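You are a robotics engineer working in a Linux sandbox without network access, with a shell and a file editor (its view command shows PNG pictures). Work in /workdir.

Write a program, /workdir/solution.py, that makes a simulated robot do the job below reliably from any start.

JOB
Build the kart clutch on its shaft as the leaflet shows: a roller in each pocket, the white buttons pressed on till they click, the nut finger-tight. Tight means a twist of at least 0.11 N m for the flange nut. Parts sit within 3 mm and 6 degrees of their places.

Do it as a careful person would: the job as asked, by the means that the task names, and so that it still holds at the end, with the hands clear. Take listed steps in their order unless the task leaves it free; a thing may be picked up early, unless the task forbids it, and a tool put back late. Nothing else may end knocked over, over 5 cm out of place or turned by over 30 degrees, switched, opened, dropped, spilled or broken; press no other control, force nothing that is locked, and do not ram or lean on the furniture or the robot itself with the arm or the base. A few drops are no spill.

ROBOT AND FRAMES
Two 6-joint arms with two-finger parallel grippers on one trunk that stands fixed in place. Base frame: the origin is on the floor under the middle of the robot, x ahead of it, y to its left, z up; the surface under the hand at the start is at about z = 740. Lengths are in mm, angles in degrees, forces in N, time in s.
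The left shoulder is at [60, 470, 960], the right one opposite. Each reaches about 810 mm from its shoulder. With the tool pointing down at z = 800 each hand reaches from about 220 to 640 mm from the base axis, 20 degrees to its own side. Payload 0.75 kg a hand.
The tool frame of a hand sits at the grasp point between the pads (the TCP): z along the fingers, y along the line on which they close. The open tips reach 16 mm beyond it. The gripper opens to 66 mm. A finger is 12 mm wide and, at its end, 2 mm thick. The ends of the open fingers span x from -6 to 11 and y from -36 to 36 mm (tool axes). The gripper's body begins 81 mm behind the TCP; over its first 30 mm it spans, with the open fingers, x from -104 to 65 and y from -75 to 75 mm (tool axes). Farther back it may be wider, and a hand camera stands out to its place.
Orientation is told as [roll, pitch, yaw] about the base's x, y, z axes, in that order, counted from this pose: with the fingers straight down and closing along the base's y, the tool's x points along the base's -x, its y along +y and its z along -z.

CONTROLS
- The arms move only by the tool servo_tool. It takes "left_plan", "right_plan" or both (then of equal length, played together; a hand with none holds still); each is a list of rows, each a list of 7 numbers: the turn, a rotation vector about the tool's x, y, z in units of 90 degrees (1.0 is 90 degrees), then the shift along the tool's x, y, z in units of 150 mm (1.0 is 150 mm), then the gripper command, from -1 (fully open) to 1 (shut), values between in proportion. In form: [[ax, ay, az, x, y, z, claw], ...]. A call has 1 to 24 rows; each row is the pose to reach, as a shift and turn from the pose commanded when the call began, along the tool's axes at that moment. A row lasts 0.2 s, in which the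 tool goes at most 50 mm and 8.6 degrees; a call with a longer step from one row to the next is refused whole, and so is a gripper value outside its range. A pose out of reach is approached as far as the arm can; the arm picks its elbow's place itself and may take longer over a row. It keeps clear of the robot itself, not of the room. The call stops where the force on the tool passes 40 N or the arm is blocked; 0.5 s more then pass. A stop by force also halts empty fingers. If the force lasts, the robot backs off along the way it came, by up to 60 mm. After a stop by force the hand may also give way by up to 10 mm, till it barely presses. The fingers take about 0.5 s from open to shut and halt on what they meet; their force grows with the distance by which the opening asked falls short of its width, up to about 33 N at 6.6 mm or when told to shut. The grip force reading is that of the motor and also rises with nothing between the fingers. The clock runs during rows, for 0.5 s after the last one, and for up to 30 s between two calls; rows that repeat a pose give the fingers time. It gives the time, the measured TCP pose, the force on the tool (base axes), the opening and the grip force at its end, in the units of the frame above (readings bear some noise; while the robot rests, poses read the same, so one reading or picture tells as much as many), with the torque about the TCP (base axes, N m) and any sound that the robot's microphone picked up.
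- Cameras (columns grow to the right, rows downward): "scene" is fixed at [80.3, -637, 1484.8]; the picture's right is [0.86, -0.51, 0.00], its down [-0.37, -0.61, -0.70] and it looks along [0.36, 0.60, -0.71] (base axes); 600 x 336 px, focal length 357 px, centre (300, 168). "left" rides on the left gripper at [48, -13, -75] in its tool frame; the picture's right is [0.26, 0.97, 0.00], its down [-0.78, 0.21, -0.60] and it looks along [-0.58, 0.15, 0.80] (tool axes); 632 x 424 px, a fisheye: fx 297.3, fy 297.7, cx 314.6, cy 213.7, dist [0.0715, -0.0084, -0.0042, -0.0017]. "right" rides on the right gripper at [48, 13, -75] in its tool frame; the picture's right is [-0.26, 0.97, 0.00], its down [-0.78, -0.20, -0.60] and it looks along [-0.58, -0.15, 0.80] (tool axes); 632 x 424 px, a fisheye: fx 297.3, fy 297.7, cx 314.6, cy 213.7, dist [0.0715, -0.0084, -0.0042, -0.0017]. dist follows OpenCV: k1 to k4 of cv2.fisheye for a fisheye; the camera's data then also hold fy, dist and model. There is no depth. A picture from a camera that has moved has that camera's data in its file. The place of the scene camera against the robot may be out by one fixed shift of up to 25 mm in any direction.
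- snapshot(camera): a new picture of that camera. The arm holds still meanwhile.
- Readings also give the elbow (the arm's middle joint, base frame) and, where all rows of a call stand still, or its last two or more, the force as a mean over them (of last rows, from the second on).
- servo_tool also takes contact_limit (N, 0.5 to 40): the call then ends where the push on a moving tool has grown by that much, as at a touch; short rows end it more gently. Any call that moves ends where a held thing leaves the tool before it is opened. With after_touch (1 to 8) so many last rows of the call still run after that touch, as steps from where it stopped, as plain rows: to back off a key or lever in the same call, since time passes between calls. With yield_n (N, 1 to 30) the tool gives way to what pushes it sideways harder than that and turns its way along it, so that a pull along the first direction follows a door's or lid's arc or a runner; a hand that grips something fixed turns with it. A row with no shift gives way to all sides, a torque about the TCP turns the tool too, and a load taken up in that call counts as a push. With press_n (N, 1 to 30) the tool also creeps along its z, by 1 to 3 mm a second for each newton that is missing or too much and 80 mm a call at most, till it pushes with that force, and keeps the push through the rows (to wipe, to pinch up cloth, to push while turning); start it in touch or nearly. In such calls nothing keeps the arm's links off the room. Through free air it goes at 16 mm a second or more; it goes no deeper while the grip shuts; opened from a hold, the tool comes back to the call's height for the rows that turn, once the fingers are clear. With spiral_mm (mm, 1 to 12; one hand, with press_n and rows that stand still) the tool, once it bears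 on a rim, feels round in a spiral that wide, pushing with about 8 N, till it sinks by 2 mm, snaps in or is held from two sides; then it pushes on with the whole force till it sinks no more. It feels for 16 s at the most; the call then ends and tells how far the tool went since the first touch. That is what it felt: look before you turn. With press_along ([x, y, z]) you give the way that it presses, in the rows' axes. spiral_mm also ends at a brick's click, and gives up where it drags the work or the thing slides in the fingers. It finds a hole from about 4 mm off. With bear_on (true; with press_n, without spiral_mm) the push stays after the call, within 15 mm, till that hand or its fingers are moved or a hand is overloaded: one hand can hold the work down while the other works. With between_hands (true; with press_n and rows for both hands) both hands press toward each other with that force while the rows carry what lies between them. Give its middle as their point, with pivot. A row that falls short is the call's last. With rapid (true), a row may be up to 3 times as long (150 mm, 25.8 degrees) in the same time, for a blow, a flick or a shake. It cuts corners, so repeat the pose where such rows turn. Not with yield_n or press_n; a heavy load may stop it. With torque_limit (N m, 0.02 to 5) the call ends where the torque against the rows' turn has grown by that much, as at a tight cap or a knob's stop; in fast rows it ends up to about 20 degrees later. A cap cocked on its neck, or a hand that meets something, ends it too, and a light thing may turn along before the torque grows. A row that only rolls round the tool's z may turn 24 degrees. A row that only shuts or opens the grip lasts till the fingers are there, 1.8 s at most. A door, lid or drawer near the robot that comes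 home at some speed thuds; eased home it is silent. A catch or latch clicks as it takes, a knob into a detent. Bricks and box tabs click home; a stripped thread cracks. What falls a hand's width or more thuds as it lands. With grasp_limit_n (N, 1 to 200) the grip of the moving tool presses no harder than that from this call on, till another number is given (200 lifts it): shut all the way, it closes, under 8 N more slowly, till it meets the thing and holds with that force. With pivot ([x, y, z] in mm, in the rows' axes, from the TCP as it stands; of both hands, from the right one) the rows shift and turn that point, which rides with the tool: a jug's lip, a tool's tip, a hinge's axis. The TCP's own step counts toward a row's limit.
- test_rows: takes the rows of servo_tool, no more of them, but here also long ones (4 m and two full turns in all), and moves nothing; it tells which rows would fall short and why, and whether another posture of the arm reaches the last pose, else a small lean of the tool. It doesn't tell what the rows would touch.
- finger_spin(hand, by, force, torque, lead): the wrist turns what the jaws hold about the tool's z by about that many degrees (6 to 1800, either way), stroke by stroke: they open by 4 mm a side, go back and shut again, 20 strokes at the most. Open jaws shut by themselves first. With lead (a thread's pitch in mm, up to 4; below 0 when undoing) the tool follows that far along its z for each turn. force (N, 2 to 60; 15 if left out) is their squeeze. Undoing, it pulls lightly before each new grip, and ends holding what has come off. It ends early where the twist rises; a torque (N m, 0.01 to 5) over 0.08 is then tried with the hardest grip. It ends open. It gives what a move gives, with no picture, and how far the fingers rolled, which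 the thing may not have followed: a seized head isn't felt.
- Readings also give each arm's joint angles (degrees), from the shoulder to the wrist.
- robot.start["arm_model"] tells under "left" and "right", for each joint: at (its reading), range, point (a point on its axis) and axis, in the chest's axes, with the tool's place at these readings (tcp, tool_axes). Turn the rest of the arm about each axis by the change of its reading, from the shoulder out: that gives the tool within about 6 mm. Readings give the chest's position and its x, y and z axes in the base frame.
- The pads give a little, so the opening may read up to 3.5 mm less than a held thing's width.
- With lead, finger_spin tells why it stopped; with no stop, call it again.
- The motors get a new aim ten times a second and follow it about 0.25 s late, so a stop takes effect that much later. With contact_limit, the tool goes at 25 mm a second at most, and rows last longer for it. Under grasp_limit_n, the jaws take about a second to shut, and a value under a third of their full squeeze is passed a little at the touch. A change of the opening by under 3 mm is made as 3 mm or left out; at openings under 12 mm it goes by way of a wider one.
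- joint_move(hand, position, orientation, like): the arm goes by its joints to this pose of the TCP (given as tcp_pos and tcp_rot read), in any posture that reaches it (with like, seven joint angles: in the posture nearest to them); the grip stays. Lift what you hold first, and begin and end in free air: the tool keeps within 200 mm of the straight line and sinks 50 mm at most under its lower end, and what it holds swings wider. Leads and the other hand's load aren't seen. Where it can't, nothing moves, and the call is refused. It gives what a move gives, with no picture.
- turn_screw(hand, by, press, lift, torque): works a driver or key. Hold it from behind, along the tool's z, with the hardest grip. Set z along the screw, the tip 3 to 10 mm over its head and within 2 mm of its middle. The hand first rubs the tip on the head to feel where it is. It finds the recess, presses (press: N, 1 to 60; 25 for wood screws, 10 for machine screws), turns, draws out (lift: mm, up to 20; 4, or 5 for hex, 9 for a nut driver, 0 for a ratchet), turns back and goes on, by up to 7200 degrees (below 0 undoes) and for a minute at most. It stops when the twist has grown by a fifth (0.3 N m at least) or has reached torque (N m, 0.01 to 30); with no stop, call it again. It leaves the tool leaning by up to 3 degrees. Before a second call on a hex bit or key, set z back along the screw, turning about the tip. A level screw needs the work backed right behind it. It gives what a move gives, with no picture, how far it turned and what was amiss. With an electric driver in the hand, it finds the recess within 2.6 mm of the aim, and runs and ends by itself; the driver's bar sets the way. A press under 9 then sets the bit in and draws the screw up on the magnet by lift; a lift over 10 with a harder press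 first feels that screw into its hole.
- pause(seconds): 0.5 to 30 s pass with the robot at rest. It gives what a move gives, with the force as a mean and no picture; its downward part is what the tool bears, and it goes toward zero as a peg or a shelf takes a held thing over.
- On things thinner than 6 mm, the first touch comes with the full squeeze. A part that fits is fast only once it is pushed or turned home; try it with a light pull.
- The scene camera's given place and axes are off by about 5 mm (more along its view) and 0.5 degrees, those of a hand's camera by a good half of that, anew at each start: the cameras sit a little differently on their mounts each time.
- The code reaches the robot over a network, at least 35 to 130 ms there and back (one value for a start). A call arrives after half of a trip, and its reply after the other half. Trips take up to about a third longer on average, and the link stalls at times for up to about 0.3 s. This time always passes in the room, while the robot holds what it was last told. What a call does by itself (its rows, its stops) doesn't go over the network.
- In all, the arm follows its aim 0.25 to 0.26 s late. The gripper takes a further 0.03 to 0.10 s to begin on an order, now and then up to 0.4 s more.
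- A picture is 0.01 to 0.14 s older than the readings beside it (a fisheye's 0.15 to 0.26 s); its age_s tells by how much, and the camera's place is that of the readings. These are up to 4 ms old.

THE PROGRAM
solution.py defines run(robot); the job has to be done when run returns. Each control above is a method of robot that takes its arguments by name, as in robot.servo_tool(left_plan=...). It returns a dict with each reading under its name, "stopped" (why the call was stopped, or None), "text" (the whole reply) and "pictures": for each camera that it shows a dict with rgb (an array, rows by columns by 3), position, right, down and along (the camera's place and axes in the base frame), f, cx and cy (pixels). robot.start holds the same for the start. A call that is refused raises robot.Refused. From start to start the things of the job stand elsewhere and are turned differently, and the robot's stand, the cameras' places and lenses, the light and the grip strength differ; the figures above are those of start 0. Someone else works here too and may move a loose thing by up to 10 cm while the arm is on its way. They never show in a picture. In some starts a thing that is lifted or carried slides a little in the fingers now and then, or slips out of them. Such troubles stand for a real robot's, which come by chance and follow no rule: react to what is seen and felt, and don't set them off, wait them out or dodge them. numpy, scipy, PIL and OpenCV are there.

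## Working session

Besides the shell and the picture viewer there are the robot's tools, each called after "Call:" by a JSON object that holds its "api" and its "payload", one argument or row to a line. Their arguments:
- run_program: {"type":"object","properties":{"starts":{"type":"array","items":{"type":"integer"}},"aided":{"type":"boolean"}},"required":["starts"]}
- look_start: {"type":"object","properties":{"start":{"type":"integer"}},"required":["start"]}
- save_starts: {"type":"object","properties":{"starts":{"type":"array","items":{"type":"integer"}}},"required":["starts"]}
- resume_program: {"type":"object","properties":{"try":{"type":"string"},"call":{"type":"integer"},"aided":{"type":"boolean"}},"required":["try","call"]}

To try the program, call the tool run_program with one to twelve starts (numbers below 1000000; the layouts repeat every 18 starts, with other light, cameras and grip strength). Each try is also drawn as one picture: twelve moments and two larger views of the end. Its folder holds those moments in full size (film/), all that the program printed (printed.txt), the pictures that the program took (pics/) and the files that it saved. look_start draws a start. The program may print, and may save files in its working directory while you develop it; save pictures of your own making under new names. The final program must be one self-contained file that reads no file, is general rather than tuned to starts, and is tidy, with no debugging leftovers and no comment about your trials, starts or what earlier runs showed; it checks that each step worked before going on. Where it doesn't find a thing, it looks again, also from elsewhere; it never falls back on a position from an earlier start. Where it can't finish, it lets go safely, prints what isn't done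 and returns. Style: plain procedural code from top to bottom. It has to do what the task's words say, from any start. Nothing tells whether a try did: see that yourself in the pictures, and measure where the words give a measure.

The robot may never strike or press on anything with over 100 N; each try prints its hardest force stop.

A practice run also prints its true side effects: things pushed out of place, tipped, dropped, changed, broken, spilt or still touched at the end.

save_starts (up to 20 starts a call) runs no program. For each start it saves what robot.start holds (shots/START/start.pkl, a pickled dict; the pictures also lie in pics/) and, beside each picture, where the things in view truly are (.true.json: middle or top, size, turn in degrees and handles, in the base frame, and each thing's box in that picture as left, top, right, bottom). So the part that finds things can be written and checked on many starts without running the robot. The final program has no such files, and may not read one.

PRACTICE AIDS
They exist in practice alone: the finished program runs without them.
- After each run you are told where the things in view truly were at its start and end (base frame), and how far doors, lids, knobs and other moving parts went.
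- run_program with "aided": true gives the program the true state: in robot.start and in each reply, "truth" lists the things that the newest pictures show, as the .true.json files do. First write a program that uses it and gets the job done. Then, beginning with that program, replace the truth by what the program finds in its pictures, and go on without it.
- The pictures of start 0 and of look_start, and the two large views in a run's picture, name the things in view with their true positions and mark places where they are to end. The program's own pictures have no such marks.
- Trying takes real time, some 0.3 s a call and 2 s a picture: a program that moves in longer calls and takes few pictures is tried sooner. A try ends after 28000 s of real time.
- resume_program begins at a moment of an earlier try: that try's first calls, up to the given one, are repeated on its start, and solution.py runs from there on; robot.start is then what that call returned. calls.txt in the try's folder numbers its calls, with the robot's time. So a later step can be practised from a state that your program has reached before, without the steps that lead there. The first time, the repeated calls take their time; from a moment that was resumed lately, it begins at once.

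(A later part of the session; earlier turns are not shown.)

```bash
cd /workdir; cat src/60_find.py src/65_plan.py
```

```text
# ---------------------------------------------------------------- finding the parts
# A tint is a colour's lightness, redness and yellowness against the bench's wood.

LEVEL = np.eye(3)[:2]

# count, radius and height as it stands, lowest and highest tint, and the ring that has this tint
KINDS = {
    'ramp plate': (1, 50, 16, (-2, -2, -3), (2, -0.15, -0.6), (16, 46)),
    'sliding sheave': (1, 52, 34, (-1.2, -0.32, -0.62), (1, -0.05, -0.2), (14, 49)),
    'fixed sheave': (1, 52, 58, (-1.2, -0.2, 0.12), (1, 0.13, 2), (14, 49)),
    'roller': (6, 9, 13, (-2, -3, -0.45), (1, -0.28, 2), (0, 7)),
    'idler': (1, 17, 14, (-2, 0.13, 0.05), (1, 2, 2), (12, 17)),
    'spacer': (1, 16, 10, (-3, -0.3, -0.7), (-0.3, 0.04, -0.05), (9, 15.5)),
    'washer': (1, 16, 5, (-0.35, -0.3, -0.62), (1, 0, -0.14), (7.5, 15)),
    'nut': (1, 12.5, 14, (-2, -0.15, 0.14), (1, 0.15, 2), (5, 12)),
    'button': (3, 6.5, 21, (-0.05, -0.3, -0.62), (1, 0, -0.13), (0, 7))}
JIG_TINT, JIG_SIZE = ((-1.3, 0.0, -0.6), (0.1, 0.5, -0.08)), np.array([128, 148])
THINGS = []
WORK = {}


def wood_colour(view):
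    """The wood's colour in a picture, judged by its hue in this camera's other pictures."""
    if 'wood' not in view:
        top, seen = top_view(view, level_grid((200, -600), (680, 560), TABLE, 4.0), 0.3)
        colours = top[seen] if seen.sum() > 100 else view['rgb'][view['clear'] > 0].astype(np.float32)
        known = ARM[view['hand']].get('wood', np.median(colours, axis=0))
        tints = tint_of(colours, known)
        alike = (np.abs(tints) < [0.6, 0.08, 0.14]).all(1)
        view['wood'] = np.median(colours[alike], axis=0) if alike.sum() > 100 else known
    return view['wood']


def tint_of(colours, wood):
    logs = np.log(colours + 10) - np.log(wood + 10)
    return logs @ np.array([[2, 2, 2], [6, -6, 0], [3, 3, -6]], np.float32).T / 6


def tint_map(views, grid):
    """Median tint of a level grid over several pictures, and where any of them shows it."""
    layers = np.full((len(views),) + grid.shape, np.nan, np.float32)
    for layer, view in zip(layers, views):
        top, seen = top_view(view, grid, 0.4)
        layer[seen] = tint_of(top[seen], wood_colour(view))
    layers.sort(axis=0)
    count = np.isfinite(layers[..., :1]).sum(0, keepdims=True)
    tints = np.nan_to_num(sum(np.take_along_axis(layers, k, 0)[0] for k in ((count - 1) // 2, count // 2)) / 2)
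    seen = count[0, ..., 0] > 0
    wood = ((np.abs(tints) < [0.45, 0.09, 0.18]).all(2) & seen).astype(np.float32)
    size = (int(130 / (grid[1, 0, 0] - grid[0, 0, 0])),) * 2
    drift = cv2.blur(tints * wood[..., None], size) / (cv2.blur(wood, size)[..., None] + 0.03)
    return (tints - drift) * seen[..., None], seen


def within(tints, low, high):
    """How surely each tint lies between two others (0 to 1)."""
    margin = np.minimum(tints - np.float32(low), np.float32(high) - tints) / np.float32([0.2, 0.07, 0.1])
    return np.clip(0.5 + margin.min(-1), 0, 1)


def blob_scores(tints, grid, kind):
    """How much each place of a map looks like the middle of such a part."""
    low, high, (inner, outer) = KINDS[kind][3:]
    step = grid[1, 0, 0] - grid[0, 0, 0]
    span = np.arange(-int((outer + 14) / step), int((outer + 14) / step) + 1) * step
    radii = np.hypot(span[:, None], span)
    body, around = (radii >= inner) & (radii <= outer), (radii > outer + 6) & (radii < outer + 14)
    return cv2.filter2D(within(tints, low, high), -1, (body / body.sum() - around / around.sum()).astype(np.float32))


def lying(yaw):
    """Axes of a part that lies with its own axis pointing to this azimuth."""
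    return rot_z(yaw) @ rot_y(90)


def is_lying(thing):
    return abs(thing['turn'][2, 2]) < 0.7


def nearest_views(views, point, count):
    """The pictures that show a point from nearest."""
    showing = [view for view in views if sample(view['clear'], project(view, point)[None, None])[0, 0]]
    return sorted(showing, key=lambda view: np.linalg.norm(view['eye'] - point))[:count]


def hole_evidence(view, position, turn):
    """Above zero where the picture shows a button's hole at the end where it should be, below where it doesn't."""
    facing = unit(view['eye'] - position) @ turn[:, 2]
    face = np.vstack([circle(radius, 10.5 * np.sign(facing))[:, 0][::3][:4] for radius in (1, 4.5)])
    pixels = project(view, position + face @ turn.T)[None]
    if abs(facing) < 0.4 or not sample(view['clear'], pixels, cv2.INTER_NEAREST).all():
        return 0.0
    middle, rim = np.log(sample(view['rgb'], pixels).reshape(2, -1).mean(1) + 10)
    dbg('   hole', facing, rim - middle)
    return -facing * np.clip(rim - middle - 0.12, -0.12, 0.3)


def right_way_round(views, position, turn):
    return turn if sum(hole_evidence(view, position, turn) for view in views) >= 0 else turn @ rot_x(180)


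def size_up(views, kind, place):
    """Fit a part that was spotted near a place."""
    if kind in ('roller', 'button'):
        starts = [(at_height(place, TABLE + (17 if kind == 'roller' else 6.5)), lying(yaw), [50 * UP])
                  for yaw in range(0, 180 if kind == 'roller' else 360, 90)]
    else:
        starts = [(at_height(place, TABLE), np.eye(3), [60 * UP] if 'marks' in SHAPES[kind] else [])]
    views = nearest_views(views, starts[0][0], 4)
    reach = 14 if kind == 'sliding sheave' else 7
    fits = [fit_pose(views, kind, position, turn, reach * LEVEL, twists) for position, turn, twists in starts if views]
    position, turn, support = max(fits, key=lambda fit: fit[2], default=(place, np.eye(3), 0))
    return {'kind': kind, 'position': position, 'turn': turn, 'support': support, 'fitted': False}


def spot(views, tints, grid, free, kind, count):
    """The likeliest parts of a kind on the free places of a map."""
    scores = blob_scores(tints, grid, kind) * free
    found = []
    while len(found) < count + 2 and scores.max() > 0.22:
        place = grid.reshape(-1, 3)[scores.argmax()]
        thing = size_up(views, kind, place)
        thing['score'] = scores.max() * thing['support']
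        found.append(thing)
        scores[np.linalg.norm(grid - place, axis=2) < 2 * KINDS[kind][1] + 6] = 0
    return sorted(found, key=lambda thing: -thing['score'])[:count]


def outside(grid, things, margin=4):
    """Mask of the grid's places that none of these things covers."""
    free = np.ones(grid.shape[:2], bool)
    for thing in things:
        free &= np.linalg.norm(grid[..., :2] - thing['position'][:2], axis=2) > KINDS[thing['kind']][1] + margin
    return free


def find_jig(views, tints, grid):
    """Find the shaft, and mark the leaflet and what else stands behind the jig."""
    step = grid[1, 0, 0] - grid[0, 0, 0]
    scores = cv2.blur(within(tints, *JIG_TINT), tuple((JIG_SIZE[::-1] / step).astype(int).tolist()))
    place = at_height(grid.reshape(-1, 3)[scores.argmax()], TABLE)
    views = nearest_views(views, place + 30 * UP, 6)
    WORK['axis'], _, support = fit_pose(views, 'collar', place, np.eye(3), 14 * LEVEL)
    paper = ((tints[..., 2] < -0.13) & (grid[..., 0] > place[0] + 80)).astype(np.uint8)
    _, labels, boxes, _ = cv2.connectedComponentsWithStats(cv2.morphologyEx(paper, cv2.MORPH_OPEN, disc(3 / step)))
    WORK['leaflet'] = np.zeros(grid.shape[:2], np.uint8)
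    for label, (left, _, wide, _, _) in enumerate(boxes):
        if label and 200 < wide * step < 800 and left > 0:
            points = np.argwhere(labels == label)[:, ::-1]
            behind = np.c_[points[:, 0], np.full(len(points), len(grid))]
            cv2.fillConvexPoly(WORK['leaflet'], cv2.convexHull(np.vstack([points, behind])), 1)
    return scores.max() > 0.45 and support > 0.25


def find_parts(views):
    """Fill THINGS with the parts that the survey shows; tells whether the jig was found."""
    for hand in HANDS:
        ARM[hand]['wood'] = np.median([wood_colour(view) for view in views if view['hand'] == hand], axis=0)
    grid = level_grid(BENCH_LOW, BENCH_HIGH, TABLE + 8, MAP_STEP)
    (tints, seen), raised = tint_map(views, grid), tint_map(views, grid + 12 * UP)[0]
    if not find_jig(views, tints, grid):
        return False
    wood = ((np.abs(tints) < [0.6, 0.1, 0.18]).all(2) & seen).astype(np.uint8)
    _, labels, boxes, _ = cv2.connectedComponentsWithStats(cv2.morphologyEx(wood, cv2.MORPH_OPEN, disc(6)))
    left, _, wide, _, _ = boxes[1 + boxes[1:, 4].argmax()]
    WORK['free'] = (WORK['leaflet'] == 0) & (np.abs(grid - WORK['axis'])[..., :2] > JIG_SIZE / 2).any(2)
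    WORK['free'][:, :left + 4] = WORK['free'][:, left + wide - 4:] = WORK['free'][grid[..., 0] < 176] = False
    for kind in KINDS:
        THINGS.extend(spot(views, raised if kind == 'roller' else tints, grid,
                           WORK['free'] & outside(grid, THINGS), kind, KINDS[kind][0]))
    return True


# ---------------------------------------------------------------- room for the hand

# Parts as stacks of discs: (radius, top).
DISCS = {'fixed sheave': [(52, 6), (30, 12), (12, 58)], 'sliding sheave': [(52, 20), (16.5, 32)],
         'ramp plate': [(50, 4), (15, 16)], 'roller': [(9, 9)], 'button': [(6.5, 10.5)]}
SHAFT_TOP = 126.0


def raise_disc(heights, centre, radius, top):
    mask = np.zeros(heights.shape, np.uint8)
    cell = (np.asarray(centre[:2]) - BENCH_LOW) / MAP_STEP * 8
    cv2.circle(mask, (int(cell[1]), int(cell[0])), int(radius / MAP_STEP * 8), 1, -1, shift=3)
    np.maximum(heights, np.float32(top) * mask, out=heights)


def map_ground():
    """Heights of what stays put: bench, robot, leaflet, jig, shaft and the rollers' rest."""
    grid = level_grid(BENCH_LOW, BENCH_HIGH, TABLE, MAP_STEP)
    depth = cv2.distanceTransform(WORK['leaflet'], cv2.DIST_L2, 3) * MAP_STEP
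    heights = np.minimum(TABLE + (10 + 2 * depth) * (depth > 0), TABLE + 270).astype(np.float32)
    heights[(np.abs(grid - WORK['axis'])[..., :2] <= JIG_SIZE / 2).all(2)] = TABLE + 16
    for bolt in lattice((-55, 55), (-65, 65), (0,)):
        raise_disc(heights, WORK['axis'] + bolt, 8, TABLE + 22)
    heights[grid[..., 0] < 175] = TABLE + 95
    sides = grid[WORK['free'], 1]
    heights[(grid[..., 1] < sides.min() - 50) | (grid[..., 1] > sides.max() + 50)] = TABLE + 200
    raise_disc(heights, WORK['axis'], 22, TABLE + 30)
    raise_disc(heights, WORK['axis'], 8.5, TABLE + 112)
    raise_disc(heights, WORK['axis'], 6, TABLE + SHAFT_TOP)
    WORK['ground'] = heights


def post_places(sheave, z):
    return [sheave['position'] + sheave['turn'] @ (POST_RADIUS * heading(angle) + z * UP) for angle in POSTS]


def height_maps(without=None, built=False):
    """How high things stand over the bench: closely for the fingers, widely for the rest of the hand."""
    heights = WORK['ground'].copy()
    if built:
        raise_disc(heights, WORK['axis'], 52, TABLE + 108)
    for thing in THINGS:
        kind, position = thing['kind'], thing['position']
        if 'rest' in thing:
            raise_disc(heights, thing['rest'], 44, TABLE + 12)
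        if thing is without:
            continue
        for radius, top in DISCS.get(kind, [KINDS[kind][1:3]]):
            raise_disc(heights, position, radius + 4 * (kind == 'button' and is_lying(thing)), position[2] + top)
        for post in post_places(thing, 33.5) if kind == 'sliding sheave' else []:
            raise_disc(heights, post, 2.5, post[2])
    return heights, cv2.dilate(heights, disc(5))


def room_under(heights, points):
    """The least height of each set of points over a height map."""
    cells = np.clip(((points[..., :2] - BENCH_LOW) / MAP_STEP + 0.5).astype(int), 0, np.array(heights.shape) - 1)
    return (points[..., 2] - heights[cells[..., 0], cells[..., 1]]).min(-1)


def both_fingers(width):
    return np.vstack([finger_points(width, side) for side in (-1, 1)])


def strain(q):
    """How near joint vectors come to the joints' ends; infinite beyond them."""
    margins = np.minimum(q - JOINT_LOW, JOINT_HIGH - q) / [30, 15, 35, 30, 20, 30]
    return np.where(margins.min(-1) > 0, (np.maximum(1 - margins, 0) ** 2).sum(-1), np.inf)


def pose_costs(hand, positions, turns, widths, rise, maps):
    """How awkward tool poses are, entered from `rise` above; infinite where they can't be taken."""
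    costs = 2 * (1 + turns[:, 2, 2] + sum(strain(rough_joints(hand, positions + h * UP, turns)) for h in (0, rise)))
    able = np.isfinite(costs)
    room = room_under(maps[1], positions[able, None] + HAND_BODY @ turns[able].transpose(0, 2, 1))
    costs[able] += np.where(room > 5, np.maximum((22 - room) / 17, 0) ** 2, np.inf)
    able = np.isfinite(costs)
    fingers = both_fingers(0) + widths[able, None, None] * (both_fingers(1) - both_fingers(0))
    points = positions[able, None] + fingers @ turns[able].transpose(0, 2, 1)
    costs[able] += np.where(room_under(maps[0], points) > -1.5, 0, np.inf) + 0.4 * (room_under(maps[1], points) < -1.5)
    return costs


# ---------------------------------------------------------------- choosing grips
# A grip is the tool's place and axes in the part's own axes, with the width of the part between the pads.

# width between the pads, and how high over the part's foot the finger tips end
UPRIGHT_GRIP = {'spacer': (32, 2), 'fixed sheave': (24, 34), 'idler': (34, 3), 'sliding sheave': (33, 23.5),
                'ramp plate': (29.5, 5.5), 'washer': (32, 0), 'nut': (18, 4.5), 'roller': (18, -3), 'button': (13, -3)}
LEANS = (-35, -25, -10, 0, 10, 20, 28, 35, 40, 45, 50)
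SLACK = 7.0


def grip_at(thing, point, facing, lean, width, final=True):
    """The grip whose fingers' lowest corner is level with a point and whose pads close over it."""
    turn = tool_turn(facing, lean)
    aside = 5 * np.clip(lean / 55, -1, 1)
    lift = (5 - abs(aside)) * abs(np.sin(np.radians(lean)))
    position = point + lift * UP - turn @ (FINGER_TIP + [aside, 0, 0])
    return {'place': (position - thing['position']) @ thing['turn'], 'turn': thing['turn'].T @ turn,
            'width': width, 'final': final}


def grips_for(thing):
    """The grips on a part as it lies; only `final` ones serve to fit it."""
    kind, middle, axis = thing['kind'], thing['position'], thing['turn'][:, 2]
    ways = [(turn, lean) for turn in range(0, 360, 15) for lean in LEANS]
    if not is_lying(thing):
        (width, height), yaw = UPRIGHT_GRIP[kind], azimuth(thing['turn'][:, 0])
        return [grip_at(thing, middle + height * UP, yaw + turn, lean, width, kind != 'nut' or turn % 60 == 30)
                for turn, lean in ways]
    if kind == 'roller':
        return [grip_at(thing, middle - 1.5 * UP, azimuth(axis) + turn, lean, 13)
                for turn, lean in ways if turn % 180 == 90]
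    return [grip_at(thing, middle + 3 * axis * (turn == 180) - 5 * UP, azimuth(axis) + turn, lean,
                    round(np.abs(heading(turn)) @ [13, 21, 0]), turn == 180 and lean > 30) for turn, lean in ways]


def tool_for(grip, position, turn):
    """The tool's pose when a part in this grip has that pose."""
    return position + turn @ grip['place'], turn @ grip['turn']


def grip_costs(grips, poses, rise, maps):
    """Costs by hand, pose of the part and grip."""
    positions, turns = (np.array(values) for values in zip(*poses))
    places = positions[:, None] + np.array([grip['place'] for grip in grips]) @ turns.transpose(0, 2, 1)
    tools = turns[:, None] @ np.array([grip['turn'] for grip in grips])
    widths = np.tile([grip['width'] + SLACK for grip in grips], len(poses))
    return np.array([pose_costs(hand, places.reshape(-1, 3), tools.reshape(-1, 3, 3), widths, rise, maps)
                     for hand in HANDS]).reshape(2, len(poses), len(grips))


def seat_costs(thing, grips, seats, maps):
    rise = 25 if thing['kind'] in ('roller', 'button') else TABLE + SHAFT_TOP + 12 - seats[0][0][2]
    return grip_costs(grips, seats, rise, maps) + [0 if grip['final'] else np.inf for grip in grips]


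def resting(thing, place=(0, 0), yaw=0):
    """The part as it would rest on the bench at a place."""
    height = {'roller': 9, 'button': 6.5}.get(thing['kind'], 0)
    return dict(thing, position=at_height(place, TABLE + height), turn=lying(yaw) if height else rot_z(yaw))


def free_places(thing, maps):
    """Places of the bench with room to put a part down and take it again."""
    bare = (maps[0] <= TABLE) & WORK['free']
    room = cv2.distanceTransform(bare.astype(np.uint8), cv2.DIST_L2, 3) * MAP_STEP
    places = level_grid(BENCH_LOW, BENCH_HIGH, TABLE, MAP_STEP)[::20, ::20]
    wanted = max(KINDS[thing['kind']][1] + 18, 42)
    return places[(room[::20, ::20] > wanted) & (places[..., 0] > 250) & (places[..., 0] < 560)
                  & (np.abs(places[..., 1]) < 380)]


def taking_costs(thing, grips, maps):
    return grip_costs(grips, [(thing['position'], thing['turn'])], 25, maps) + [0.7 * (not g['final']) for g in grips]


def best_plan(costs, grips, goals, direct):
    hand, goal, grip = np.unravel_index(costs.argmin(), costs.shape)
    return {'cost': costs.min(), 'hand': HANDS[hand], 'grip': grips[grip], 'goal': goals[goal], 'direct': direct}


def plan_direct(thing, seats):
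    """The cheapest way to bring a part straight to one of its seats."""
    maps, grips = height_maps(thing), grips_for(thing)
    return best_plan(taking_costs(thing, grips, maps) + seat_costs(thing, grips, seats, maps), grips, seats, True)


def plan_detour(thing, seats):
    """The cheapest way to bring a part to a place on the bench from which it can go to a seat."""
    maps, later, grips = height_maps(thing), height_maps(thing, built=True), grips_for(thing)
    take = taking_costs(thing, grips, maps)
    best = np.argsort(take.min((0, 1)))[:40]
    grips, take = [grips[k] for k in best], take[..., best]
    stops = [resting(thing, place, yaw) for place in free_places(thing, maps) for yaw in range(0, 360, 30)]
    stops = [(stop['position'], stop['turn']) for stop in stops + [resting(thing, WORK['axis'])]]
    again = [grip for grip in grips_for(resting(thing)) if grip['final']][::1 if is_lying(thing) else 5]
    onward = grip_costs(again, stops, 25, later) + seat_costs(thing, again, seats, maps).min(1, keepdims=True)
    costs = 0.6 * (take + grip_costs(grips, stops, 25, maps)) + onward.min((0, 2))[:, None] + 1.5
    return best_plan(costs, grips, stops, False)


def plan_move(thing, seats):
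    plan = plan_direct(thing, seats)
    return plan if plan['cost'] < 3 else min(plan, plan_detour(thing, seats), key=lambda plan: plan['cost'])


def in_shadow(thing):
    """Whether the finished clutch would make a part much harder to take."""
    grips = grips_for(thing)
    now, later = (taking_costs(thing, grips, height_maps(thing, built)).min() for built in (False, True))
    return later > now + 1
```

```bash
cd /workdir; cat src/70_handling.py src/80_rings.py src/85_pockets.py
```

```text
# ---------------------------------------------------------------- carrying parts

HELD = {'left': None, 'right': None}
MASS = {'fixed sheave': 0.15, 'sliding sheave': 0.15, 'ramp plate': 0.1}


def held_pose(hand):
    """Position and axes of the part in a hand."""
    (tip, tool), grip = pose(hand), HELD[hand]['grip']
    turn = tool @ grip['turn'].T
    return tip - turn @ grip['place'], turn


def note_grip(view, position, turn):
    """Keep how the part lies in the hand that took this picture."""
    thing = HELD[view['hand']]
    thing.update(position=position, turn=turn)
    thing['grip'] = dict(thing['grip'], place=(view['tip'] - position) @ turn, turn=turn.T @ view['tool'])


def in_tool(hand, points):
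    """Points of the held part in the tool frame."""
    grip = HELD[hand]['grip']
    return (points - grip['place']) @ grip['turn']


def foot_of(kind):
    return {'roller': -6.5, 'button': -10.5}.get(kind, 0.0)


def hull_of(kind):
    radius, height = KINDS[kind][1:3]
    return np.vstack([circle(r, foot_of(kind) + z)[:, 0] for r, z in ((radius, 0), (radius / 2, 0), (min(radius, 17), height))])


def room_at(hand, q, heights):
    """How high the hand and what it holds are over a height map."""
    points = [HAND_BODY, both_fingers(ARM[hand]['width'])]
    points += [in_tool(hand, hull_of(HELD[hand]['kind']))] if HELD[hand] else []
    tip, tool = true_tool(hand, q)
    return room_under(heights, tip + np.vstack(points) @ tool.T)


def raised(hand, q, by):
    """Joint readings with the finger tips straight higher; the tool tilts where the arm is too short."""
    tip, tool = true_tool(hand, q)
    upper = joints_for(hand, tip + by * UP, tool)
    if not strain(upper) < strain(q) + 0.15 or not np.isfinite(strain(upper)):
        upper = nudged(hand, q, FINGER_TIP, by * UP, joints=(0, 1, 2))
    return np.clip(upper, JOINT_LOW, JOINT_HIGH)


def travel(robot, hand, goal):
    """Go to these joint readings over whatever stands between."""
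    if np.abs(ARM[OTHER[hand]]['q'] - PARK[OTHER[hand]]).max() > 8 and goal is not PARK[hand]:
        travel(robot, OTHER[hand], PARK[OTHER[hand]])
    heights = height_maps(HELD[hand])[1]
    out, back = [ARM[hand]['q']], [goal]
    for _ in range(30):
        rooms = [room_at(hand, q, heights) for q in np.linspace(out[-1], back[-1], 24)]
        if min(rooms) > 14:
            break
        lower = min(out, back, key=lambda path: true_tool(hand, path[-1])[0][2])
        lower = out if rooms[0] <= 14 else back if rooms[-1] <= 14 else lower
        lower.append(raised(hand, lower[-1], 16))
    return follow(robot, hand, out[1:] + back[::-1])


def off_by(hand, point, goal):
    tip, tool = pose(hand)
    return goal - tip - tool @ point


def bring(robot, hand, point, goal, level, upright=1.5):
    """Nudge a point of the tool through free air until it is within these distances of a goal."""
    for k in range(7):
        error = off_by(hand, point, goal)
        if np.hypot(error[0], error[1]) < level and abs(error[2]) < upright:
            break
        tip, tool = pose(hand)
        if np.linalg.norm(error) > 4:
            q = joints_for(hand, tip + error, tool)
        else:
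            q = nudged(hand, ARM[hand]['q'], point, error, joints=(3, 4, 5))
            if abs(true_tool(hand, q)[0][2] - tip[2] - error[2]) > 0.7 * upright:
                q = nudged(hand, ARM[hand]['q'], point, error)
        follow(robot, hand, [q])
    dbg('bring', k, off_by(hand, point, goal))


def slide(robot, hand, point, goal, turn=None, free=False):
    """Move a point of the tool slowly along a straight line."""
    (tip, tool), error = pose(hand), off_by(hand, point, goal)
    if turn is None and np.linalg.norm(error) < 14:
        path = [nudged(hand, ARM[hand]['q'], point, error)]
    else:
        turn = tool if turn is None else turn
        path = [joints_for(hand, goal - share * error - turn @ point, turn) for share in (0.75, 0.5, 0.25, 0)]
    return follow(robot, hand, path, 0.1, free)


def twists_for(thing, angle):
    """The turn about the vertical that a picture can tell for this part."""
    return [angle * UP] if is_lying(thing) or 'marks' in SHAPES[thing['kind']] else []


def viewpoint(hand, position, turn, maps):
    """Joint readings a little back from a tool pose, from which the camera sees what it would grip."""
    places = np.array([position - back * turn[:, 2] + up * UP for back, up in ((32, 14), (20, 24), (0, 32), (0, 25))])
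    costs = pose_costs(hand, places, np.array([turn] * 4), np.full(4, 50), 0, maps) + [0, 0.5, 1, 3]
    return joints_for(hand, places[costs.argmin() if np.isfinite(costs.min()) else -1], turn)


def sight(robot, hand, thing):
    """Measure a loose part from where the hand is; tells whether it is there."""
    view = look(robot, hand)
    position, turn, support = fit_pose([view], thing['kind'], thing['position'], thing['turn'], 7 * LEVEL,
                                       twists_for(thing, 25))
    if thing['kind'] == 'button':
        turn = right_way_round([view], position, turn)
    turned = np.linalg.norm(rotvec(turn @ thing['turn'].T))
    dbg('sight', thing['kind'], position - thing['position'], turned, support)
    if support > 0.3:
        thing.update(position=position, turn=turn)
    return support > 0.3 and turned < 12


def take(robot, hand, thing, grip):
    """Grip a loose part; tells whether it is in the hand."""
    ARM[hand]['claw'] = 1 - 50 / 33
    travel(robot, hand, viewpoint(hand, *tool_for(grip, thing['position'], thing['turn']), height_maps(thing)))
    if not sight(robot, hand, thing):
        return False
    position, turn = tool_for(grip, thing['position'], thing['turn'])
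    tips = position + turn @ FINGER_TIP
    above = max(top_of(thing) + 6 - tips[2], 10) * UP
    ARM[hand]['claw'] = 1 - (grip['width'] + SLACK + 1) / 33
    follow(robot, hand, [joints_for(hand, position + above, turn)], 0.3)
    bring(robot, hand, FINGER_TIP, tips + above, 1.2, 4)
    slide(robot, hand, FINGER_TIP, tips)
    dbg('down', off_by(hand, FINGER_TIP, tips))
    for _ in range(2):
        if abs(off_by(hand, FINGER_TIP, tips)[2]) > 0.9:
            slide(robot, hand, FINGER_TIP, tips)
    width = set_grip(robot, hand, 0)
    dbg('gripped', off_by(hand, FINGER_TIP, tips), width)
    if not -5 < width - grip['width'] < 2.5 and (grip['final'] or width < 8):
        set_grip(robot, hand, grip['width'] + SLACK)
        return False
    view = look(robot, hand)
    across = unit(at_height(view['tool'][:, 1], 0))
    middle = thing['position'] + across * ((view['tip'] + view['tool'] @ FINGER_TIP - thing['position']) @ across)
    position, turn, support = fit_pose([view], thing['kind'], middle, thing['turn'],
                                       [1.5 * across, 4 * np.cross(UP, across)], twists_for(thing, 10), 0.02)
    dbg('in hand', (position - middle) @ np.array([np.cross(across, UP), across, UP]).T, support)
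    HELD[hand], thing['grip'] = thing, grip
    note_grip(view, position, turn)
    LOAD[hand] = MASS.get(thing['kind'], 0.0)
    return True


def top_of(thing):
    kind = thing['kind']
    return thing['position'][2] + (KINDS[kind][1] if is_lying(thing) else foot_of(kind) + KINDS[kind][2])


def check_grip(view):
    """Measure again how the part lies in the hand."""
    hand = view['hand']
    (position, turn), (x, y, z) = held_pose(hand), view['tool'].T
    fit = fit_pose([view], HELD[hand]['kind'], position, turn, [6 * x, 1.5 * y, 6 * z], [12 * y], 0.1)
    same = fit_pose([view], HELD[hand]['kind'], position, turn, [0.3 * y])[2]
    dbg('regrip', (fit[0] - position) @ view['tool'], rotvec(fit[1] @ turn.T) @ y, fit[2], same)
    if fit[2] > same + 0.08:
        note_grip(view, *fit[:2])


def let_go(robot, hand):
    thing = HELD[hand]
    thing['position'], thing['turn'] = held_pose(hand)
    rest(robot, hand)
    LOAD[hand], HELD[hand] = 0.0, None
    set_grip(robot, hand, ARM[hand]['width'] + SLACK + 2)


def put_down(robot, hand, position, turn):
    """Set the held part on the bench."""
    thing = HELD[hand]
    place, tool = tool_for(thing['grip'], position, turn)
    travel(robot, hand, joints_for(hand, place + 12 * UP, tool))
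    middle = in_tool(hand, np.zeros(3))
    for _ in range(3):
        if off_by(hand, middle, position)[2] < -0.7:
            slide(robot, hand, middle, held_pose(hand)[0] + (off_by(hand, middle, position)[2] - 1) * UP)
    dbg('put down', off_by(hand, middle, position))
    let_go(robot, hand)
    thing.update(resting(thing, thing['position'], azimuth(thing['turn'][:, 2 * is_lying(thing)])))


# ---------------------------------------------------------------- parts that go on the shaft

# The heights over the bench at which a part's foot meets an edge on its way down, and its seat.
STAGES = {'spacer': (126, 112, 30), 'fixed sheave': (126, 112, 40), 'idler': (126, 98, 52),
          'sliding sheave': (126, 98, 66), 'ramp plate': (126, 112, 98), 'washer': (126, 114), 'nut': (126, 119)}
AXIS = {}


def fitted(kind):
    return [thing for thing in THINGS if thing['kind'] == kind and thing['fitted']]


def shaft_seats(kind):
    return [(WORK['axis'] + STAGES[kind][-1] * UP, rot_z(yaw)) for yaw in range(0, 360, 15)]


def without_held(view):
    """The picture with the held part masked out."""
    thing, clear = HELD[view['hand']], view['clear'].copy()
    if thing:
        position, turn = held_pose(view['hand'])
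        hull = cv2.convexHull(project(view, position + hull_of(thing['kind']) @ turn.T).round().astype(np.int32))
        cv2.fillConvexPoly(clear, hull, 0)
    return dict({key: view[key] for key in ('hand', 'rgb', 'eye', 'axes')}, clear=cv2.erode(clear, disc(3)))


def sight_shaft(view):
    view = without_held(view)
    for kind, z in [('shaft', 0), ('collar', 0)] + [(t['kind'], t['position'][2] - TABLE) for t in THINGS if t['fitted']]:
        position, _, support = fit_pose([view], kind, WORK['axis'] + z * UP, np.eye(3), 5 * LEVEL)
        dbg('  axis by', kind, (position - WORK['axis'])[:2], support)


def thread_on(robot, hand, seat):
    """Lower the held part over the shaft; tells whether it reached its seat."""
    thing = HELD[hand]
    kind, axis = thing['kind'], WORK['axis']
    place, tool = tool_for(thing['grip'], axis + (SHAFT_TOP + 8) * UP, seat[1])
    travel(robot, hand, joints_for(hand, place, tool))
    dbg('hover', off_by(hand, in_tool(hand, np.zeros(3)), axis + (SHAFT_TOP + 8) * UP))
    view = look(robot, hand)
    check_grip(view)
    sight_shaft(view)
    foot, tool = in_tool(hand, np.zeros(3)), tool_for(thing['grip'], *seat)[1]
    bring(robot, hand, foot, axis + (SHAFT_TOP + 5) * UP, 0.9, 3)
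    z = SHAFT_TOP + 5
    while z > STAGES[kind][-1] - 5:
        z = max(z - 13, STAGES[kind][-1] - 5)
        slide(robot, hand, foot, axis + z * UP, tool)
        lag = off_by(hand, foot, axis + z * UP)
        dbg('sink', z, lag, ARM[hand]['force'])
        if lag[2] < -7:
            break
    look(robot, hand)
    let_go(robot, hand)
    thing.update(fitted=True, position=axis + STAGES[kind][-1] * UP)
    follow(robot, hand, [viewpoint(hand, *pose(hand), height_maps())], 0.3)
    set_grip(robot, hand, 55)
    sight_shaft(look(robot, hand))
    return True


def fit_part(robot, kind):
    thing = next(thing for thing in THINGS if thing['kind'] == kind and not thing['fitted'])
    for _ in range(3):
        plan = plan_move(thing, shaft_seats(kind))
        hand = plan['hand']
        dbg('==', kind, hand, plan['cost'], plan['direct'], lean_of(thing['turn'] @ plan['grip']['turn']), robot.n)
        if not take(robot, hand, thing, plan['grip']):
            return False
        if plan['direct']:
            return thread_on(robot, hand, plan['goal'])
        put_down(robot, hand, *plan['goal'])


# ---------------------------------------------------------------- rollers and buttons

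PIN_TOP, BUTTON_SEAT, ROLLER_SEAT = 33.5, 34.0, 23.0


def sheave_place(kind, angle):
    """Where the middle of a roller or button sits, at this angle of the sliding sheave."""
    sheave = fitted('sliding sheave')[0]
    radius, z = (POCKET_RADIUS, ROLLER_SEAT) if kind == 'roller' else (POST_RADIUS, BUTTON_SEAT)
    return sheave['position'] + sheave['turn'] @ (radius * heading(angle) + z * UP)


def sheave_seats(kind):
    turn, taken = fitted('sliding sheave')[0]['turn'], [thing['angle'] for thing in fitted(kind)]
    if kind == 'roller':
        return [(sheave_place(kind, angle), turn @ lying(angle + side) @ rot_z(roll))
                for angle in POCKETS if angle not in taken for side in (90, -90) for roll in range(0, 360, 10)]
    return [(sheave_place(kind, angle), rot_z(yaw)) for angle in POSTS if angle not in taken for yaw in range(0, 360, 10)]


def sight_sheave(view, angle=8):
    sheave = fitted('sliding sheave')[0]
    position, turn, support = fit_pose([without_held(view)], 'sliding sheave', sheave['position'], sheave['turn'],
                                       3.5 * LEVEL, [angle * UP])
    dbg('sheave', position - WORK['axis'], azimuth(turn[:, 0]), support)
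    if support > 0.25:
        sheave.update(position=position, turn=turn)
        for thing in fitted('roller') + fitted('button'):
            thing['position'] = sheave_place(thing['kind'], thing['angle'])


def hover_over(robot, hand, seat, rise):
    thing, sheave = HELD[hand], fitted('sliding sheave')[0]
    kind = thing['kind']
    thing['angle'] = min(POCKETS if kind == 'roller' else POSTS, key=lambda a: gap(sheave_place(kind, a), seat[0]))
    place, tool = tool_for(thing['grip'], seat[0] + rise * UP, seat[1])
    travel(robot, hand, joints_for(hand, place, tool))
    view = look(robot, hand)
    check_grip(view)
    sight_sheave(view)
    return sheave_place(kind, thing['angle'])


def lay_roller(robot, hand, seat):
    thing = HELD[hand]
    goal = hover_over(robot, hand, seat, 16)
    middle = in_tool(hand, np.zeros(3))
    bring(robot, hand, middle, goal + 12 * UP, 1.0, 3)
    slide(robot, hand, middle, goal)
    dbg('lay', off_by(hand, middle, goal), ARM[hand]['force'])
    look(robot, hand)
    let_go(robot, hand)
    thing.update(fitted=True)
    follow(robot, hand, [viewpoint(hand, *pose(hand), height_maps())], 0.3)
    view = look(robot, hand)
    sight_sheave(view)
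    fit = fit_pose([view], 'roller', sheave_place('roller', thing['angle']), seat[1], 5 * LEVEL, [12 * UP])
    dbg('roller at', fit[0] - thing['position'], fit[2])
    return True


def push(robot, hand, point, q, force):
    """Aim so that a point of the tool, resting at these joint readings, bears down with a force."""
    _, tool = true_tool(hand, q)
    slopes = jacobian(hand, q + ARM[hand]['offset'])
    torques = -force * (slopes[2] * 180 / np.pi + np.cross(slopes[3:].T, tool @ point)[:, 2]) / 1000
    ways = np.clip(torques * GIVE / 0.3, -1, 1)
    return play(robot, hand, list(np.linspace(ARM[hand]['aim'], aim_for(hand, q, ways) + torques * GIVE, 4)[[1, 2, 3, 3, 3, 3]]))


GIVE = np.array([0.11, 0.11, 0.08, 0.5, 0.6, 0.5])


def seat_button(robot, hand, seat):
    thing = HELD[hand]
    goal = hover_over(robot, hand, seat, 17) - 10.5 * UP
    foot = in_tool(hand, -10.5 * UP)
    for k in range(5):
        bring(robot, hand, foot, goal + 13 * UP, 0.6, 1.5)
        look(robot, hand)
        slide(robot, hand, foot, goal + 4 * UP)
        error = off_by(hand, foot, goal)
        dbg('tap', error, ARM[hand]['force'])
        look(robot, hand)
        if error[2] > -7:
            break
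        slide(robot, hand, foot, goal + 13 * UP)
    slide(robot, hand, foot, goal)
    dbg('low', off_by(hand, foot, goal), ARM[hand]['force'])
    q = ARM[hand]['q']
    for force in (4, 8, 12, 16, 20, 25):
        push(robot, hand, foot, q, force)
        dbg('push', force, off_by(hand, foot, goal), ARM[hand]['force'])
        look(robot, hand) if 0 else None
        if 'click' in robot.last['text']:
            break
    push(robot, hand, foot, ARM[hand]['q'], 0)
    look(robot, hand)
    let_go(robot, hand)
    thing.update(fitted=True)
    follow(robot, hand, [viewpoint(hand, *pose(hand), height_maps())], 0.3)
    sight_sheave(look(robot, hand))
    return True


def fit_small(robot, kind):
    thing = next(thing for thing in THINGS if thing['kind'] == kind and not thing['fitted'])
    for _ in range(5):
        plan = (plan_direct if kind == 'roller' else plan_move)(thing, sheave_seats(kind))
        hand = plan['hand']
        dbg('==', kind, hand, plan['cost'], plan['direct'], lean_of(thing['turn'] @ plan['grip']['turn']), lean_of(plan['goal'][1] @ plan['grip']['turn']))
        if plan['cost'] > 99:
            thing['fitted'], thing['angle'] = None, None
            THINGS.append(THINGS.pop(next(k for k, t in enumerate(THINGS) if t is thing)))
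            return False
        if not take(robot, hand, thing, plan['grip']):
            continue
        if plan['direct']:
            return (lay_roller if kind == 'roller' else seat_button)(robot, hand, plan['goal'])
        put_down(robot, hand, *plan['goal'])
```

```bash
cd /workdir; cat dev/spy.py dev/x4.py dev/x6.py dev/lib.py dev/show.py build.sh; nproc; free -g
```

```text
# ---- dev harness
import pickle, time, os, glob
np.set_printoptions(precision=1,suppress=True,linewidth=200)
_LOG=open('dbg.txt','w'); ROBOT=[None]
def dbg(*a):
    print(ROBOT[0].n if ROBOT[0] else '',*['%.2f'%x if isinstance(x,(float,np.floating)) else x for x in a],file=_LOG,flush=True)
def lean_of(R): return '%d/%d'%(wrap(azimuth(R[:,1])-90),np.degrees(np.arctan2(-R[2,0],-R[2,2])))
class Spy:
    def __init__(s,robot,n=0): s.r=robot; s.start=robot.start; s.n=n; s.log=[]; s.Refused=robot.Refused; ROBOT[0]=s
    def __getattr__(s,k):
        f=getattr(s.r,k)
        def g(**kw):
            r=f(**kw); s.n+=1; s.last=r
            if k!='snapshot':
                s.log.append((s.n,k,kw,{a:b for a,b in r.items() if a not in('pictures','truth')},{h:ARM[h].get('aim') for h in HANDS},dict(LOAD)))
                extra=[l for l in r['text'].split('\n') if not l.startswith(('left_','right_','t:','chest','left joints','right joints'))]
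                if r['stopped'] or any(w in r['text'] for w in ('reach','sound','click','thud')): dbg('  !!',k,r['stopped'],' | '.join(extra)[:330])
            return r
        return g
_look=look
def look(robot,hand):
    v=_look(robot,hand); v['call']=robot.n; H=HELD[hand]
    pickle.dump(dict(hand=hand,q=v['q'],width=v['width'],rgb=v['rgb'],truth=robot.last.get('truth'),call=robot.n,load=LOAD[hand],
        held=H and (H['kind'],)+held_pose(hand)),open('v%03d.pkl'%robot.n,'wb'))
    return v
STATE=('ARM','WORK','THINGS','HELD','LOAD','AXIS')
def keep(robot):
    pickle.dump({k:globals()[k] for k in STATE},open('s%d.pkl'%robot.n,'wb')); pickle.dump(ARM,open('arm.pkl','wb')); dbg('kept')
def recall(robot):
    """find the saved state that belongs to this resumed moment"""
    t,q=robot.start['t'],np.r_[robot.start['left_tcp_pos'],robot.start['right_tcp_pos']]
    best=None
    for f in glob.glob('/workdir/runs/%s_start*/s%d.pkl'%RESUME):
        S=pickle.load(open(f,'rb')); e=np.abs(np.r_[forward('left',S['ARM']['left']['q'])[0],forward('right',S['ARM']['right']['q'])[0]]-q).max()
        if best is None or e<best[0]: best=(e,S)
    globals().update(best[1]); dbg('recalled',best[0]); take_readings(robot.start)
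def run(robot):
    robot=Spy(robot); t=time.time()
    wake_arms(robot); views=survey(robot); calibrate(views); find_parts(views); map_ground()
    for t in THINGS:
        if t['kind']=='roller': t['rest']=t['position']
    try:
        for kind in ['spacer','fixed sheave','idler','sliding sheave']:
            keep(robot)
            if not fit_part(robot,kind): break
        keep(robot)
    finally: pickle.dump(robot.log,open('log.pkl','wb'))
RESUME=('015',187)
def run(robot):
    robot=Spy(robot,RESUME[1]); recall(robot)
    s=fitted('sliding sheave')[0]; s['turn']=rot_z(azimuth(s['turn'][:,0]))
    try:
        for kind in ['roller']*2+['button']*3:
            keep(robot); fit_small(robot,kind)
        keep(robot)
    finally: pickle.dump(robot.log,open('log.pkl','wb'))
import glob, pickle, sys, time
for f in sorted(glob.glob('/workdir/src/[1-8]*.py')): exec(compile(open(f).read(),f,'exec'))
def dbg(*a): print(*a)
np.set_printoptions(precision=2,suppress=True,linewidth=170)
def oldview(f):
    p=pickle.load(open(f,'rb')); h=p['h']
    if 'lens' not in ARM[h]: learn_lens(h,{'pictures':{h:p},h+'_tcp_rot':p['rot'],h+'_tcp_pos':p['tcp']})
    v=dict(hand=h,q=p['q'],rgb=p['rgb'],width=p['width'],name=f.split('/')[-1][:-4])
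    v['clear']=cv2.erode((blur(p['rgb'].max(2),2)>8).astype(np.uint8),disc(4))
    return locate(v)
def showcal():
    for h in HANDS: print(h,{k:np.round(ARM[h][k],2).tolist() for k in TERMS})
def save(name,im): cv2.imwrite(name,np.clip(im,0,255).astype(np.uint8)[...,::-1] if im.ndim==3 else np.clip(im,0,255).astype(np.uint8))
def tile(ims,cols):
    H=max(i.shape[0] for i in ims); W=max(i.shape[1] for i in ims)
    ims=[np.pad(i,((0,H-i.shape[0]),(0,W-i.shape[1]),(0,0))) for i in ims]
    while len(ims)%cols: ims.append(np.zeros_like(ims[0]))
    return np.vstack([np.hstack(ims[i:i+cols]) for i in range(0,len(ims),cols)])
def rays_of(view,uv):
    L=ARM[view['hand']]['lens']; xy=(np.asarray(uv,float).reshape(-1,2)-L['centre'])/L['focal']; rd=np.linalg.norm(xy,axis=1)
    th=np.linspace(0,1.4,2000); t=np.interp(rd,th*np.polyval(np.r_[L['dist'][::-1],1],th**2),th)
    return np.c_[xy*(np.sin(t)/np.maximum(rd,1e-9))[:,None],np.cos(t)]@view['axes'].T
def gam(im,g=0.7): return 255*(np.clip(im,0,255)/255.)**g
def rect_h(v,c,z,half,s=6):
    a=np.arange(-half*s,half*s+1)/s; X,Y=np.meshgrid(a,a,indexing='ij')
    return sample(v['rgb'],project(v,np.dstack([c[0]+X,c[1]+Y,z+0*X])),cv2.INTER_CUBIC).astype(np.float32)
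def rect_v(v,c,z0,z1,half,s=6,ticks=True):
    side=unit(np.cross(UP,at_height(c,0)-at_height(v['eye'],0)))
    Z,U=np.meshgrid(np.arange(z1*s,z0*s,-1)/s,np.arange(-half*s,half*s+1)/s,indexing='ij')
    im=np.ascontiguousarray(gam(sample(v['rgb'],project(v,at_height(c,0)+U[...,None]*side+Z[...,None]*UP),cv2.INTER_CUBIC)).astype(np.uint8))
    for z in range(int(z0),int(z1)):
        if z%5==0: cv2.line(im,(0,int((z1-z)*s)),(8,int((z1-z)*s)),(0,0,255),1); cv2.putText(im,str(z-740),(9,int((z1-z)*s)+4),0,0.35,(0,0,255),1)
    for u in range(-half,half+1):
        cv2.line(im,((u+half)*s,0),((u+half)*s,9 if u%5==0 else 4),(0,0,255),1)
    return im
def circ(c,r,z,n=90):
    a=np.linspace(0,2*np.pi,n,endpoint=False); return np.c_[c[0]+r*np.cos(a),c[1]+r*np.sin(a),np.full(n,z)]
def draw(v,curves,box,s=4,g=0.7):
    x0,y0,x1,y1=box; im=np.ascontiguousarray(cv2.resize(gam(v['rgb'][y0:y1,x0:x1],g).astype(np.uint8),None,fx=s,fy=s,interpolation=cv2.INTER_CUBIC))
    for P in curves:
        for p in (project(v,P)-[x0,y0]+0.5)*s-0.5: cv2.circle(im,(int(round(p[0])),int(round(p[1]))),1,(255,0,0),-1)
    return im
def around(v,P,half):
    u=project(v,np.array(P,float)).round().astype(int); x0=int(np.clip(u[0]-half,0,632-2*half)); y0=int(np.clip(u[1]-half,0,424-2*half)); return (x0,y0,x0+2*half,y0+2*half)
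def old4(n,h):
    p=pickle.load(open('/workdir/runs/004_start0/'+n+'.pkl','rb')); R=Rotation.from_euler('xyz',p['rot'],degrees=True).as_matrix()@TOOL_DOWN
    v=dict(hand=h,q=inverse(h,np.array(p['tcp']),R),rgb=p['rgb'],width=p['width'],name=n); v['clear']=np.ones((424,632),np.uint8); return locate(v)
def rect_l(v,c,yaw,z,u0,u1,w,s=10,g=0.8):
    U,W=np.meshgrid(np.arange(u0*s,u1*s+1)/s,np.arange(-w*s,w*s+1)/s)
    P=at_height(c,z)+U[...,None]*heading(yaw)+W[...,None]*heading(yaw-90)
    im=np.ascontiguousarray(gam(sample(v['rgb'],project(v,P),cv2.INTER_CUBIC),g).astype(np.uint8))
    for u in range(int(u0),int(u1)+1):
        x=int((u-u0)*s); cv2.line(im,(x,0),(x,8 if u%5==0 else 4),(0,0,255),1)
        if u%10==0: cv2.putText(im,str(u),(x-6,20),0,0.35,(0,0,255),1)
    for u in range(-w,w+1): cv2.line(im,(0,int((u+w)*s)),(8 if u%5==0 else 4,int((u+w)*s)),(0,0,255),1)
    return im
def load_run(d,lo=0,hi=9999):
    ARM.update(pickle.load(open(d+'/arm.pkl','rb'))); out=[]
    for f in sorted(glob.glob(d+'/v*.pkl')):
        if lo<=int(f.split('/v')[-1][:-4])<=hi: out.append(load_view(f))
    return sorted(out,key=lambda v:v['call'])
def load_view(f):
    v=pickle.load(open(f,'rb')); LOAD[v['hand']]=v.get('load',0); locate(v); LOAD[v['hand']]=0; v['clear']=clear_of_fingers(v); return v
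SURV=['runs/011_start0','runs/011_start1']+['runs/013_start%d'%s for s in (2,3,22,5,6,7,8,9,10,11,12,13)]
def truths(V):
    T={}
    for v in V:
        for t in v['truth'] or []: T[t['name'],tuple(t['centre'])]=t
    return list(T.values())
def overlay(v,kind,p,R,half=70,s=4):
    o=outline_of(kind,(v['eye']-p)@R); P=o[:,0]@R.T+p; return draw(v,[P],around(v,P.mean(0),half),s)
def lying(yaw): return rot_z(yaw)@rot_y(90)
# usage: show.py run_dir call... ; crops round the held part (or tips) with its modelled outline
exec(open('/workdir/dev/lib.py').read())
d=sys.argv[1]; ARM.update(pickle.load(open(d+'/arm.pkl','rb'))); ims=[]
half=int(os.environ.get('H',80)) if (os:=__import__('os')) else 0
for c in sys.argv[2:]:
    v=load_view(d+'/v%03d.pkl'%int(c)); C=[]; P=v['tip']+v['tool']@FINGER_TIP
    if v.get('held'):
        k,p,R=v['held']; C=[outline_of(k,(v['eye']-p)@R)[:,0]@R.T+p]
        T=[t for t in v['truth'] or [] if gap(t['centre'],p)<20 and abs(t['centre'][2]-p[2])<35]; print(c,k,p,[(t['name'],t['centre'],t['tilt']) for t in T])
    im=draw(v,C,around(v,P,half),max(1,round(300/2/half))) if half else gam(v['rgb']).astype(np.uint8)
    ims.append(im)
save('/tmp/a.png',tile(ims,4 if half else 2))
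#!/bin/sh
# usage: build.sh [dev files...]
cd /workdir; cat src/*.py "$@" > solution.py; python3 -m py_compile solution.py
2
               total        used        free      shared  buff/cache   available
Mem:               3           0           3           0           0           3
Swap:              0           0           0
```

View /workdir/start0/pics/000_scene.png

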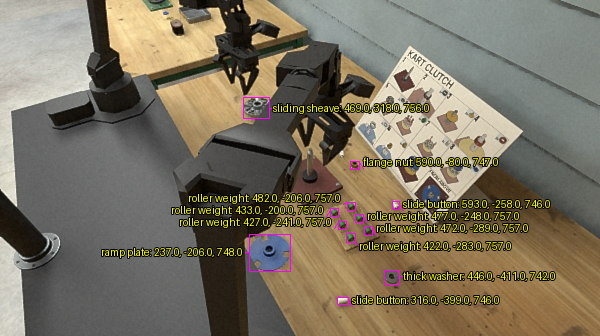

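```bash
cd /workdir; ls runs/017_start5 | head -100; cat runs/017_start5/dbg.txt | cut -c1-200 | tail -90; cat shots/0/*scene*.true.json 2>/dev/null | head -60; ls shots/0 shots/0/pics
```

```text
arm.pkl
calls.txt
dbg.txt
film
film.png
log.pkl
pics
printed.txt
s187.pkl
s208.pkl
s231.pkl
s267.pkl
s325.pkl
s389.pkl
solution.py
v190.pkl
v196.pkl
v199.pkl
v203.pkl
v208.pkl
v211.pkl
v218.pkl
v221.pkl
v226.pkl
v231.pkl
v235.pkl
v240.pkl
v245.pkl
v249.pkl
v252.pkl
v262.pkl
v267.pkl
v271.pkl
v279.pkl
v283.pkl
v288.pkl
v291.pkl
v296.pkl
v299.pkl
v307.pkl
v310.pkl
v320.pkl
v325.pkl
v329.pkl
v334.pkl
v339.pkl
v343.pkl
v346.pkl
v349.pkl
v357.pkl
v360.pkl
v363.pkl
v366.pkl
v371.pkl
v374.pkl
v384.pkl
v389.pkl
201 lay [-1.2 -0.1 -1.4] [-1.7 -2.4  0.4]
208 sheave [ 0.3  0.1 66. ] 2.14 0.62
208 roller at [-2.5  1.8  0. ] 0.70
208 kept
208 == roller right 0.40 True 21/0 62/0
211 sight roller [-0.8 -0.3  0. ] 1.93 0.55
213 bring 1 [0.9 0.6 0.4]
214 down [-0.8 -0.2 -1. ]
216 gripped [-0.7 -0.8 -0.8] 11.90
218 in hand [-4.  -1.4  0. ] 0.59
221 regrip [4.1 0.9 4.9] -0.80 0.65 0.29
221 sheave [-0.6  0.2 66. ] 2.00 0.58
223 bring 2 [-0.9 -0.3 -1.7]
224 lay [0.3 0.  1.5] [-5.8 -3.7  1.2]
231 sheave [-0.4  0.1 66. ] 2.52 0.62
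231 roller at [0.9 4.2 0. ] 0.62
231 kept
231 == button right 1.60 True 80/40 -90/-50
235    hole 0.81 0.01
235 sight button [-0.8  0.4  0. ] 1.33 0.49
236 bring 0 [-0.   1.   1.3]
237 down [-0.1 -0.4 -0.6]
238 gripped [ 0.  -0.4 -0.6] 11.90
240 in hand [ 0.2 -0.1  0. ] 0.53
245 regrip [ 0.3  0.3 -0. ] -0.46 0.57 0.55
245 sheave [ 0.6 -1.5 66. ] 1.91 0.61
247 bring 2 [-0.   0.2  0.3]
250 tap [-1.5 -0.7 -6.9] [-1.8  0.   2.7]
253 low [-0.8 -0.4 -1.4] [-1.6 -1.   1.3]
254 push 4 [-0.6 -0.4 -1.1] [-0.7 -0.2  1.1]
255 push 8 [-0.2  0.4  1.4] [-0.3 -0.5  3.4]
256 push 12 [-0.3  0.2  1.8] [0.9 1.  5.2]
257 push 16 [-0.5  0.5  2.2] [ 1.4 -0.9  7.3]
258 push 20 [-0.7  0.5  2.9] [-1.1 -0.3  8.9]
259 push 25 [-1.2  0.3  3.1] [-0.8  0.7 11.2]
267 sheave [-1.1 -2.  66. ] -1.78 0.57
267 kept
267 == button right 2.21 True 46/35 -180/-55
271    hole 0.76 -0.10
271 sight button [-1.6 -0.9  0. ] 3.01 0.56
273 bring 1 [-0.   0.8  0.2]
274 down [-0.4 -1.7 -1.4]
277 gripped [-0.9  0.2 -0.1] 11.90
279 in hand [ 1.9 -0.7  0. ] 0.50
283 regrip [0.2 0.4 0.4] 1.12 0.54 0.49
283 sheave [-4.6 -1.8 66. ] -0.75 0.48
286 bring 3 [-0.2  0.2 -0.6]
289 tap [-0.9 -0.3 -7.5] [-0.9 -2.   3.8]
294 bring 2 [ 0.2 -0.3 -0.6]
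297 tap [-0.3 -1.9 -7.2] [-2.2 -2.1  4.6]
305 bring 5 [0.1 0.1 0.8]
308 tap [-0.5 -1.5 -6.6] [-1.7 -1.3  4.2]
311 low [-1.3 -4.2 -6.4] [-2.5 -3.2  7.3]
312 push 4 [-1.3 -4.3 -6.2] [-0.4 -0.9  3.5]
313 push 8 [-1.1 -4.7 -5.9] [ 0.7 -1.3  5. ]
314 push 12 [-1.1 -4.7 -5.8] [ 0.4 -0.5  7.7]
315 push 16 [-1.  -4.7 -5.7] [ 0.2 -0.5 10.2]
316 push 20 [-1.  -4.7 -5.6] [ 0.9 -0.7 11.8]
317 push 25 [-1.  -4.9 -5.5] [ 0.3 -3.1 16.2]
325 sheave [-3.6 -1.7 66. ] -8.75 0.45
325 kept
325 == button right 1.90 True 121/35 -180/-55
329    hole 0.75 0.52
329 sight button [ 0.9 -5.1  0. ] 179.44 0.42
329 == button right 1.59 True -59/40 -180/-50
334    hole 0.79 -0.16
334 sight button [-2.7  5.6  0. ] 0.73 0.60
335 bring 0 [-0.5  0.4 -1.9]
336 down [0.8 0.3 0.3]
337 gripped [-0.6 -0.7  0.5] 11.90
339 in hand [0.4 0.5 0. ] 0.48
343 regrip [ 1.3 -0.3 -1. ] -0.29 0.66 0.54
343 sheave [-2.8 -3.2 66. ] -10.82 0.51
344 bring 1 [ 0.1  0.4 -0.5]
347 tap [ -1.7   0.3 -10. ] [-2.3 -3.7  8.8]
355 bring 5 [-0.3 -0.2 -0.3]
358 tap [-1.2 -0.4 -9.6] [-2.3 -2.2  7.6]
361 bring 0 [ 0.2 -0.5 -1.1]
364 tap [-2.5  1.4 -9.8] [-2.6 -3.7 10.5]
369 bring 2 [ 0.4  0.3 -0.6]
372 tap [ 0.   0.6 -3.1] [0.3 0.4 1.5]
375 low [-0.4  0.   0.5] [-0.2 -0.5  2.8]
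376 push 4 [-0.4  0.1  0.7] [ 0.1 -0.6  4.2]
377 push 8 [0.5 1.5 2.3] [ 0.3 -0.9  5.6]
378 push 12 [0.2 1.8 2.4] [-0.8 -2.  10.6]
379 push 16 [0.2 1.9 2.5] [ 1.  -0.7 11.4]
380 push 20 [0.2 1.8 2.5] [-0.2 -1.2 13.9]
381 push 25 [0.2 1.9 2.6] [-1.5 -2.8 15. ]
389 sheave [-2.6 -0.6 66. ] -2.82 0.39
389 kept
shots/0:
pics
start.pkl

shots/0/pics:
000_left.json
000_left.png
000_left.true.json
000_right.json
000_right.png
000_right.true.json
000_scene.json
000_scene.png
000_scene.true.json
```

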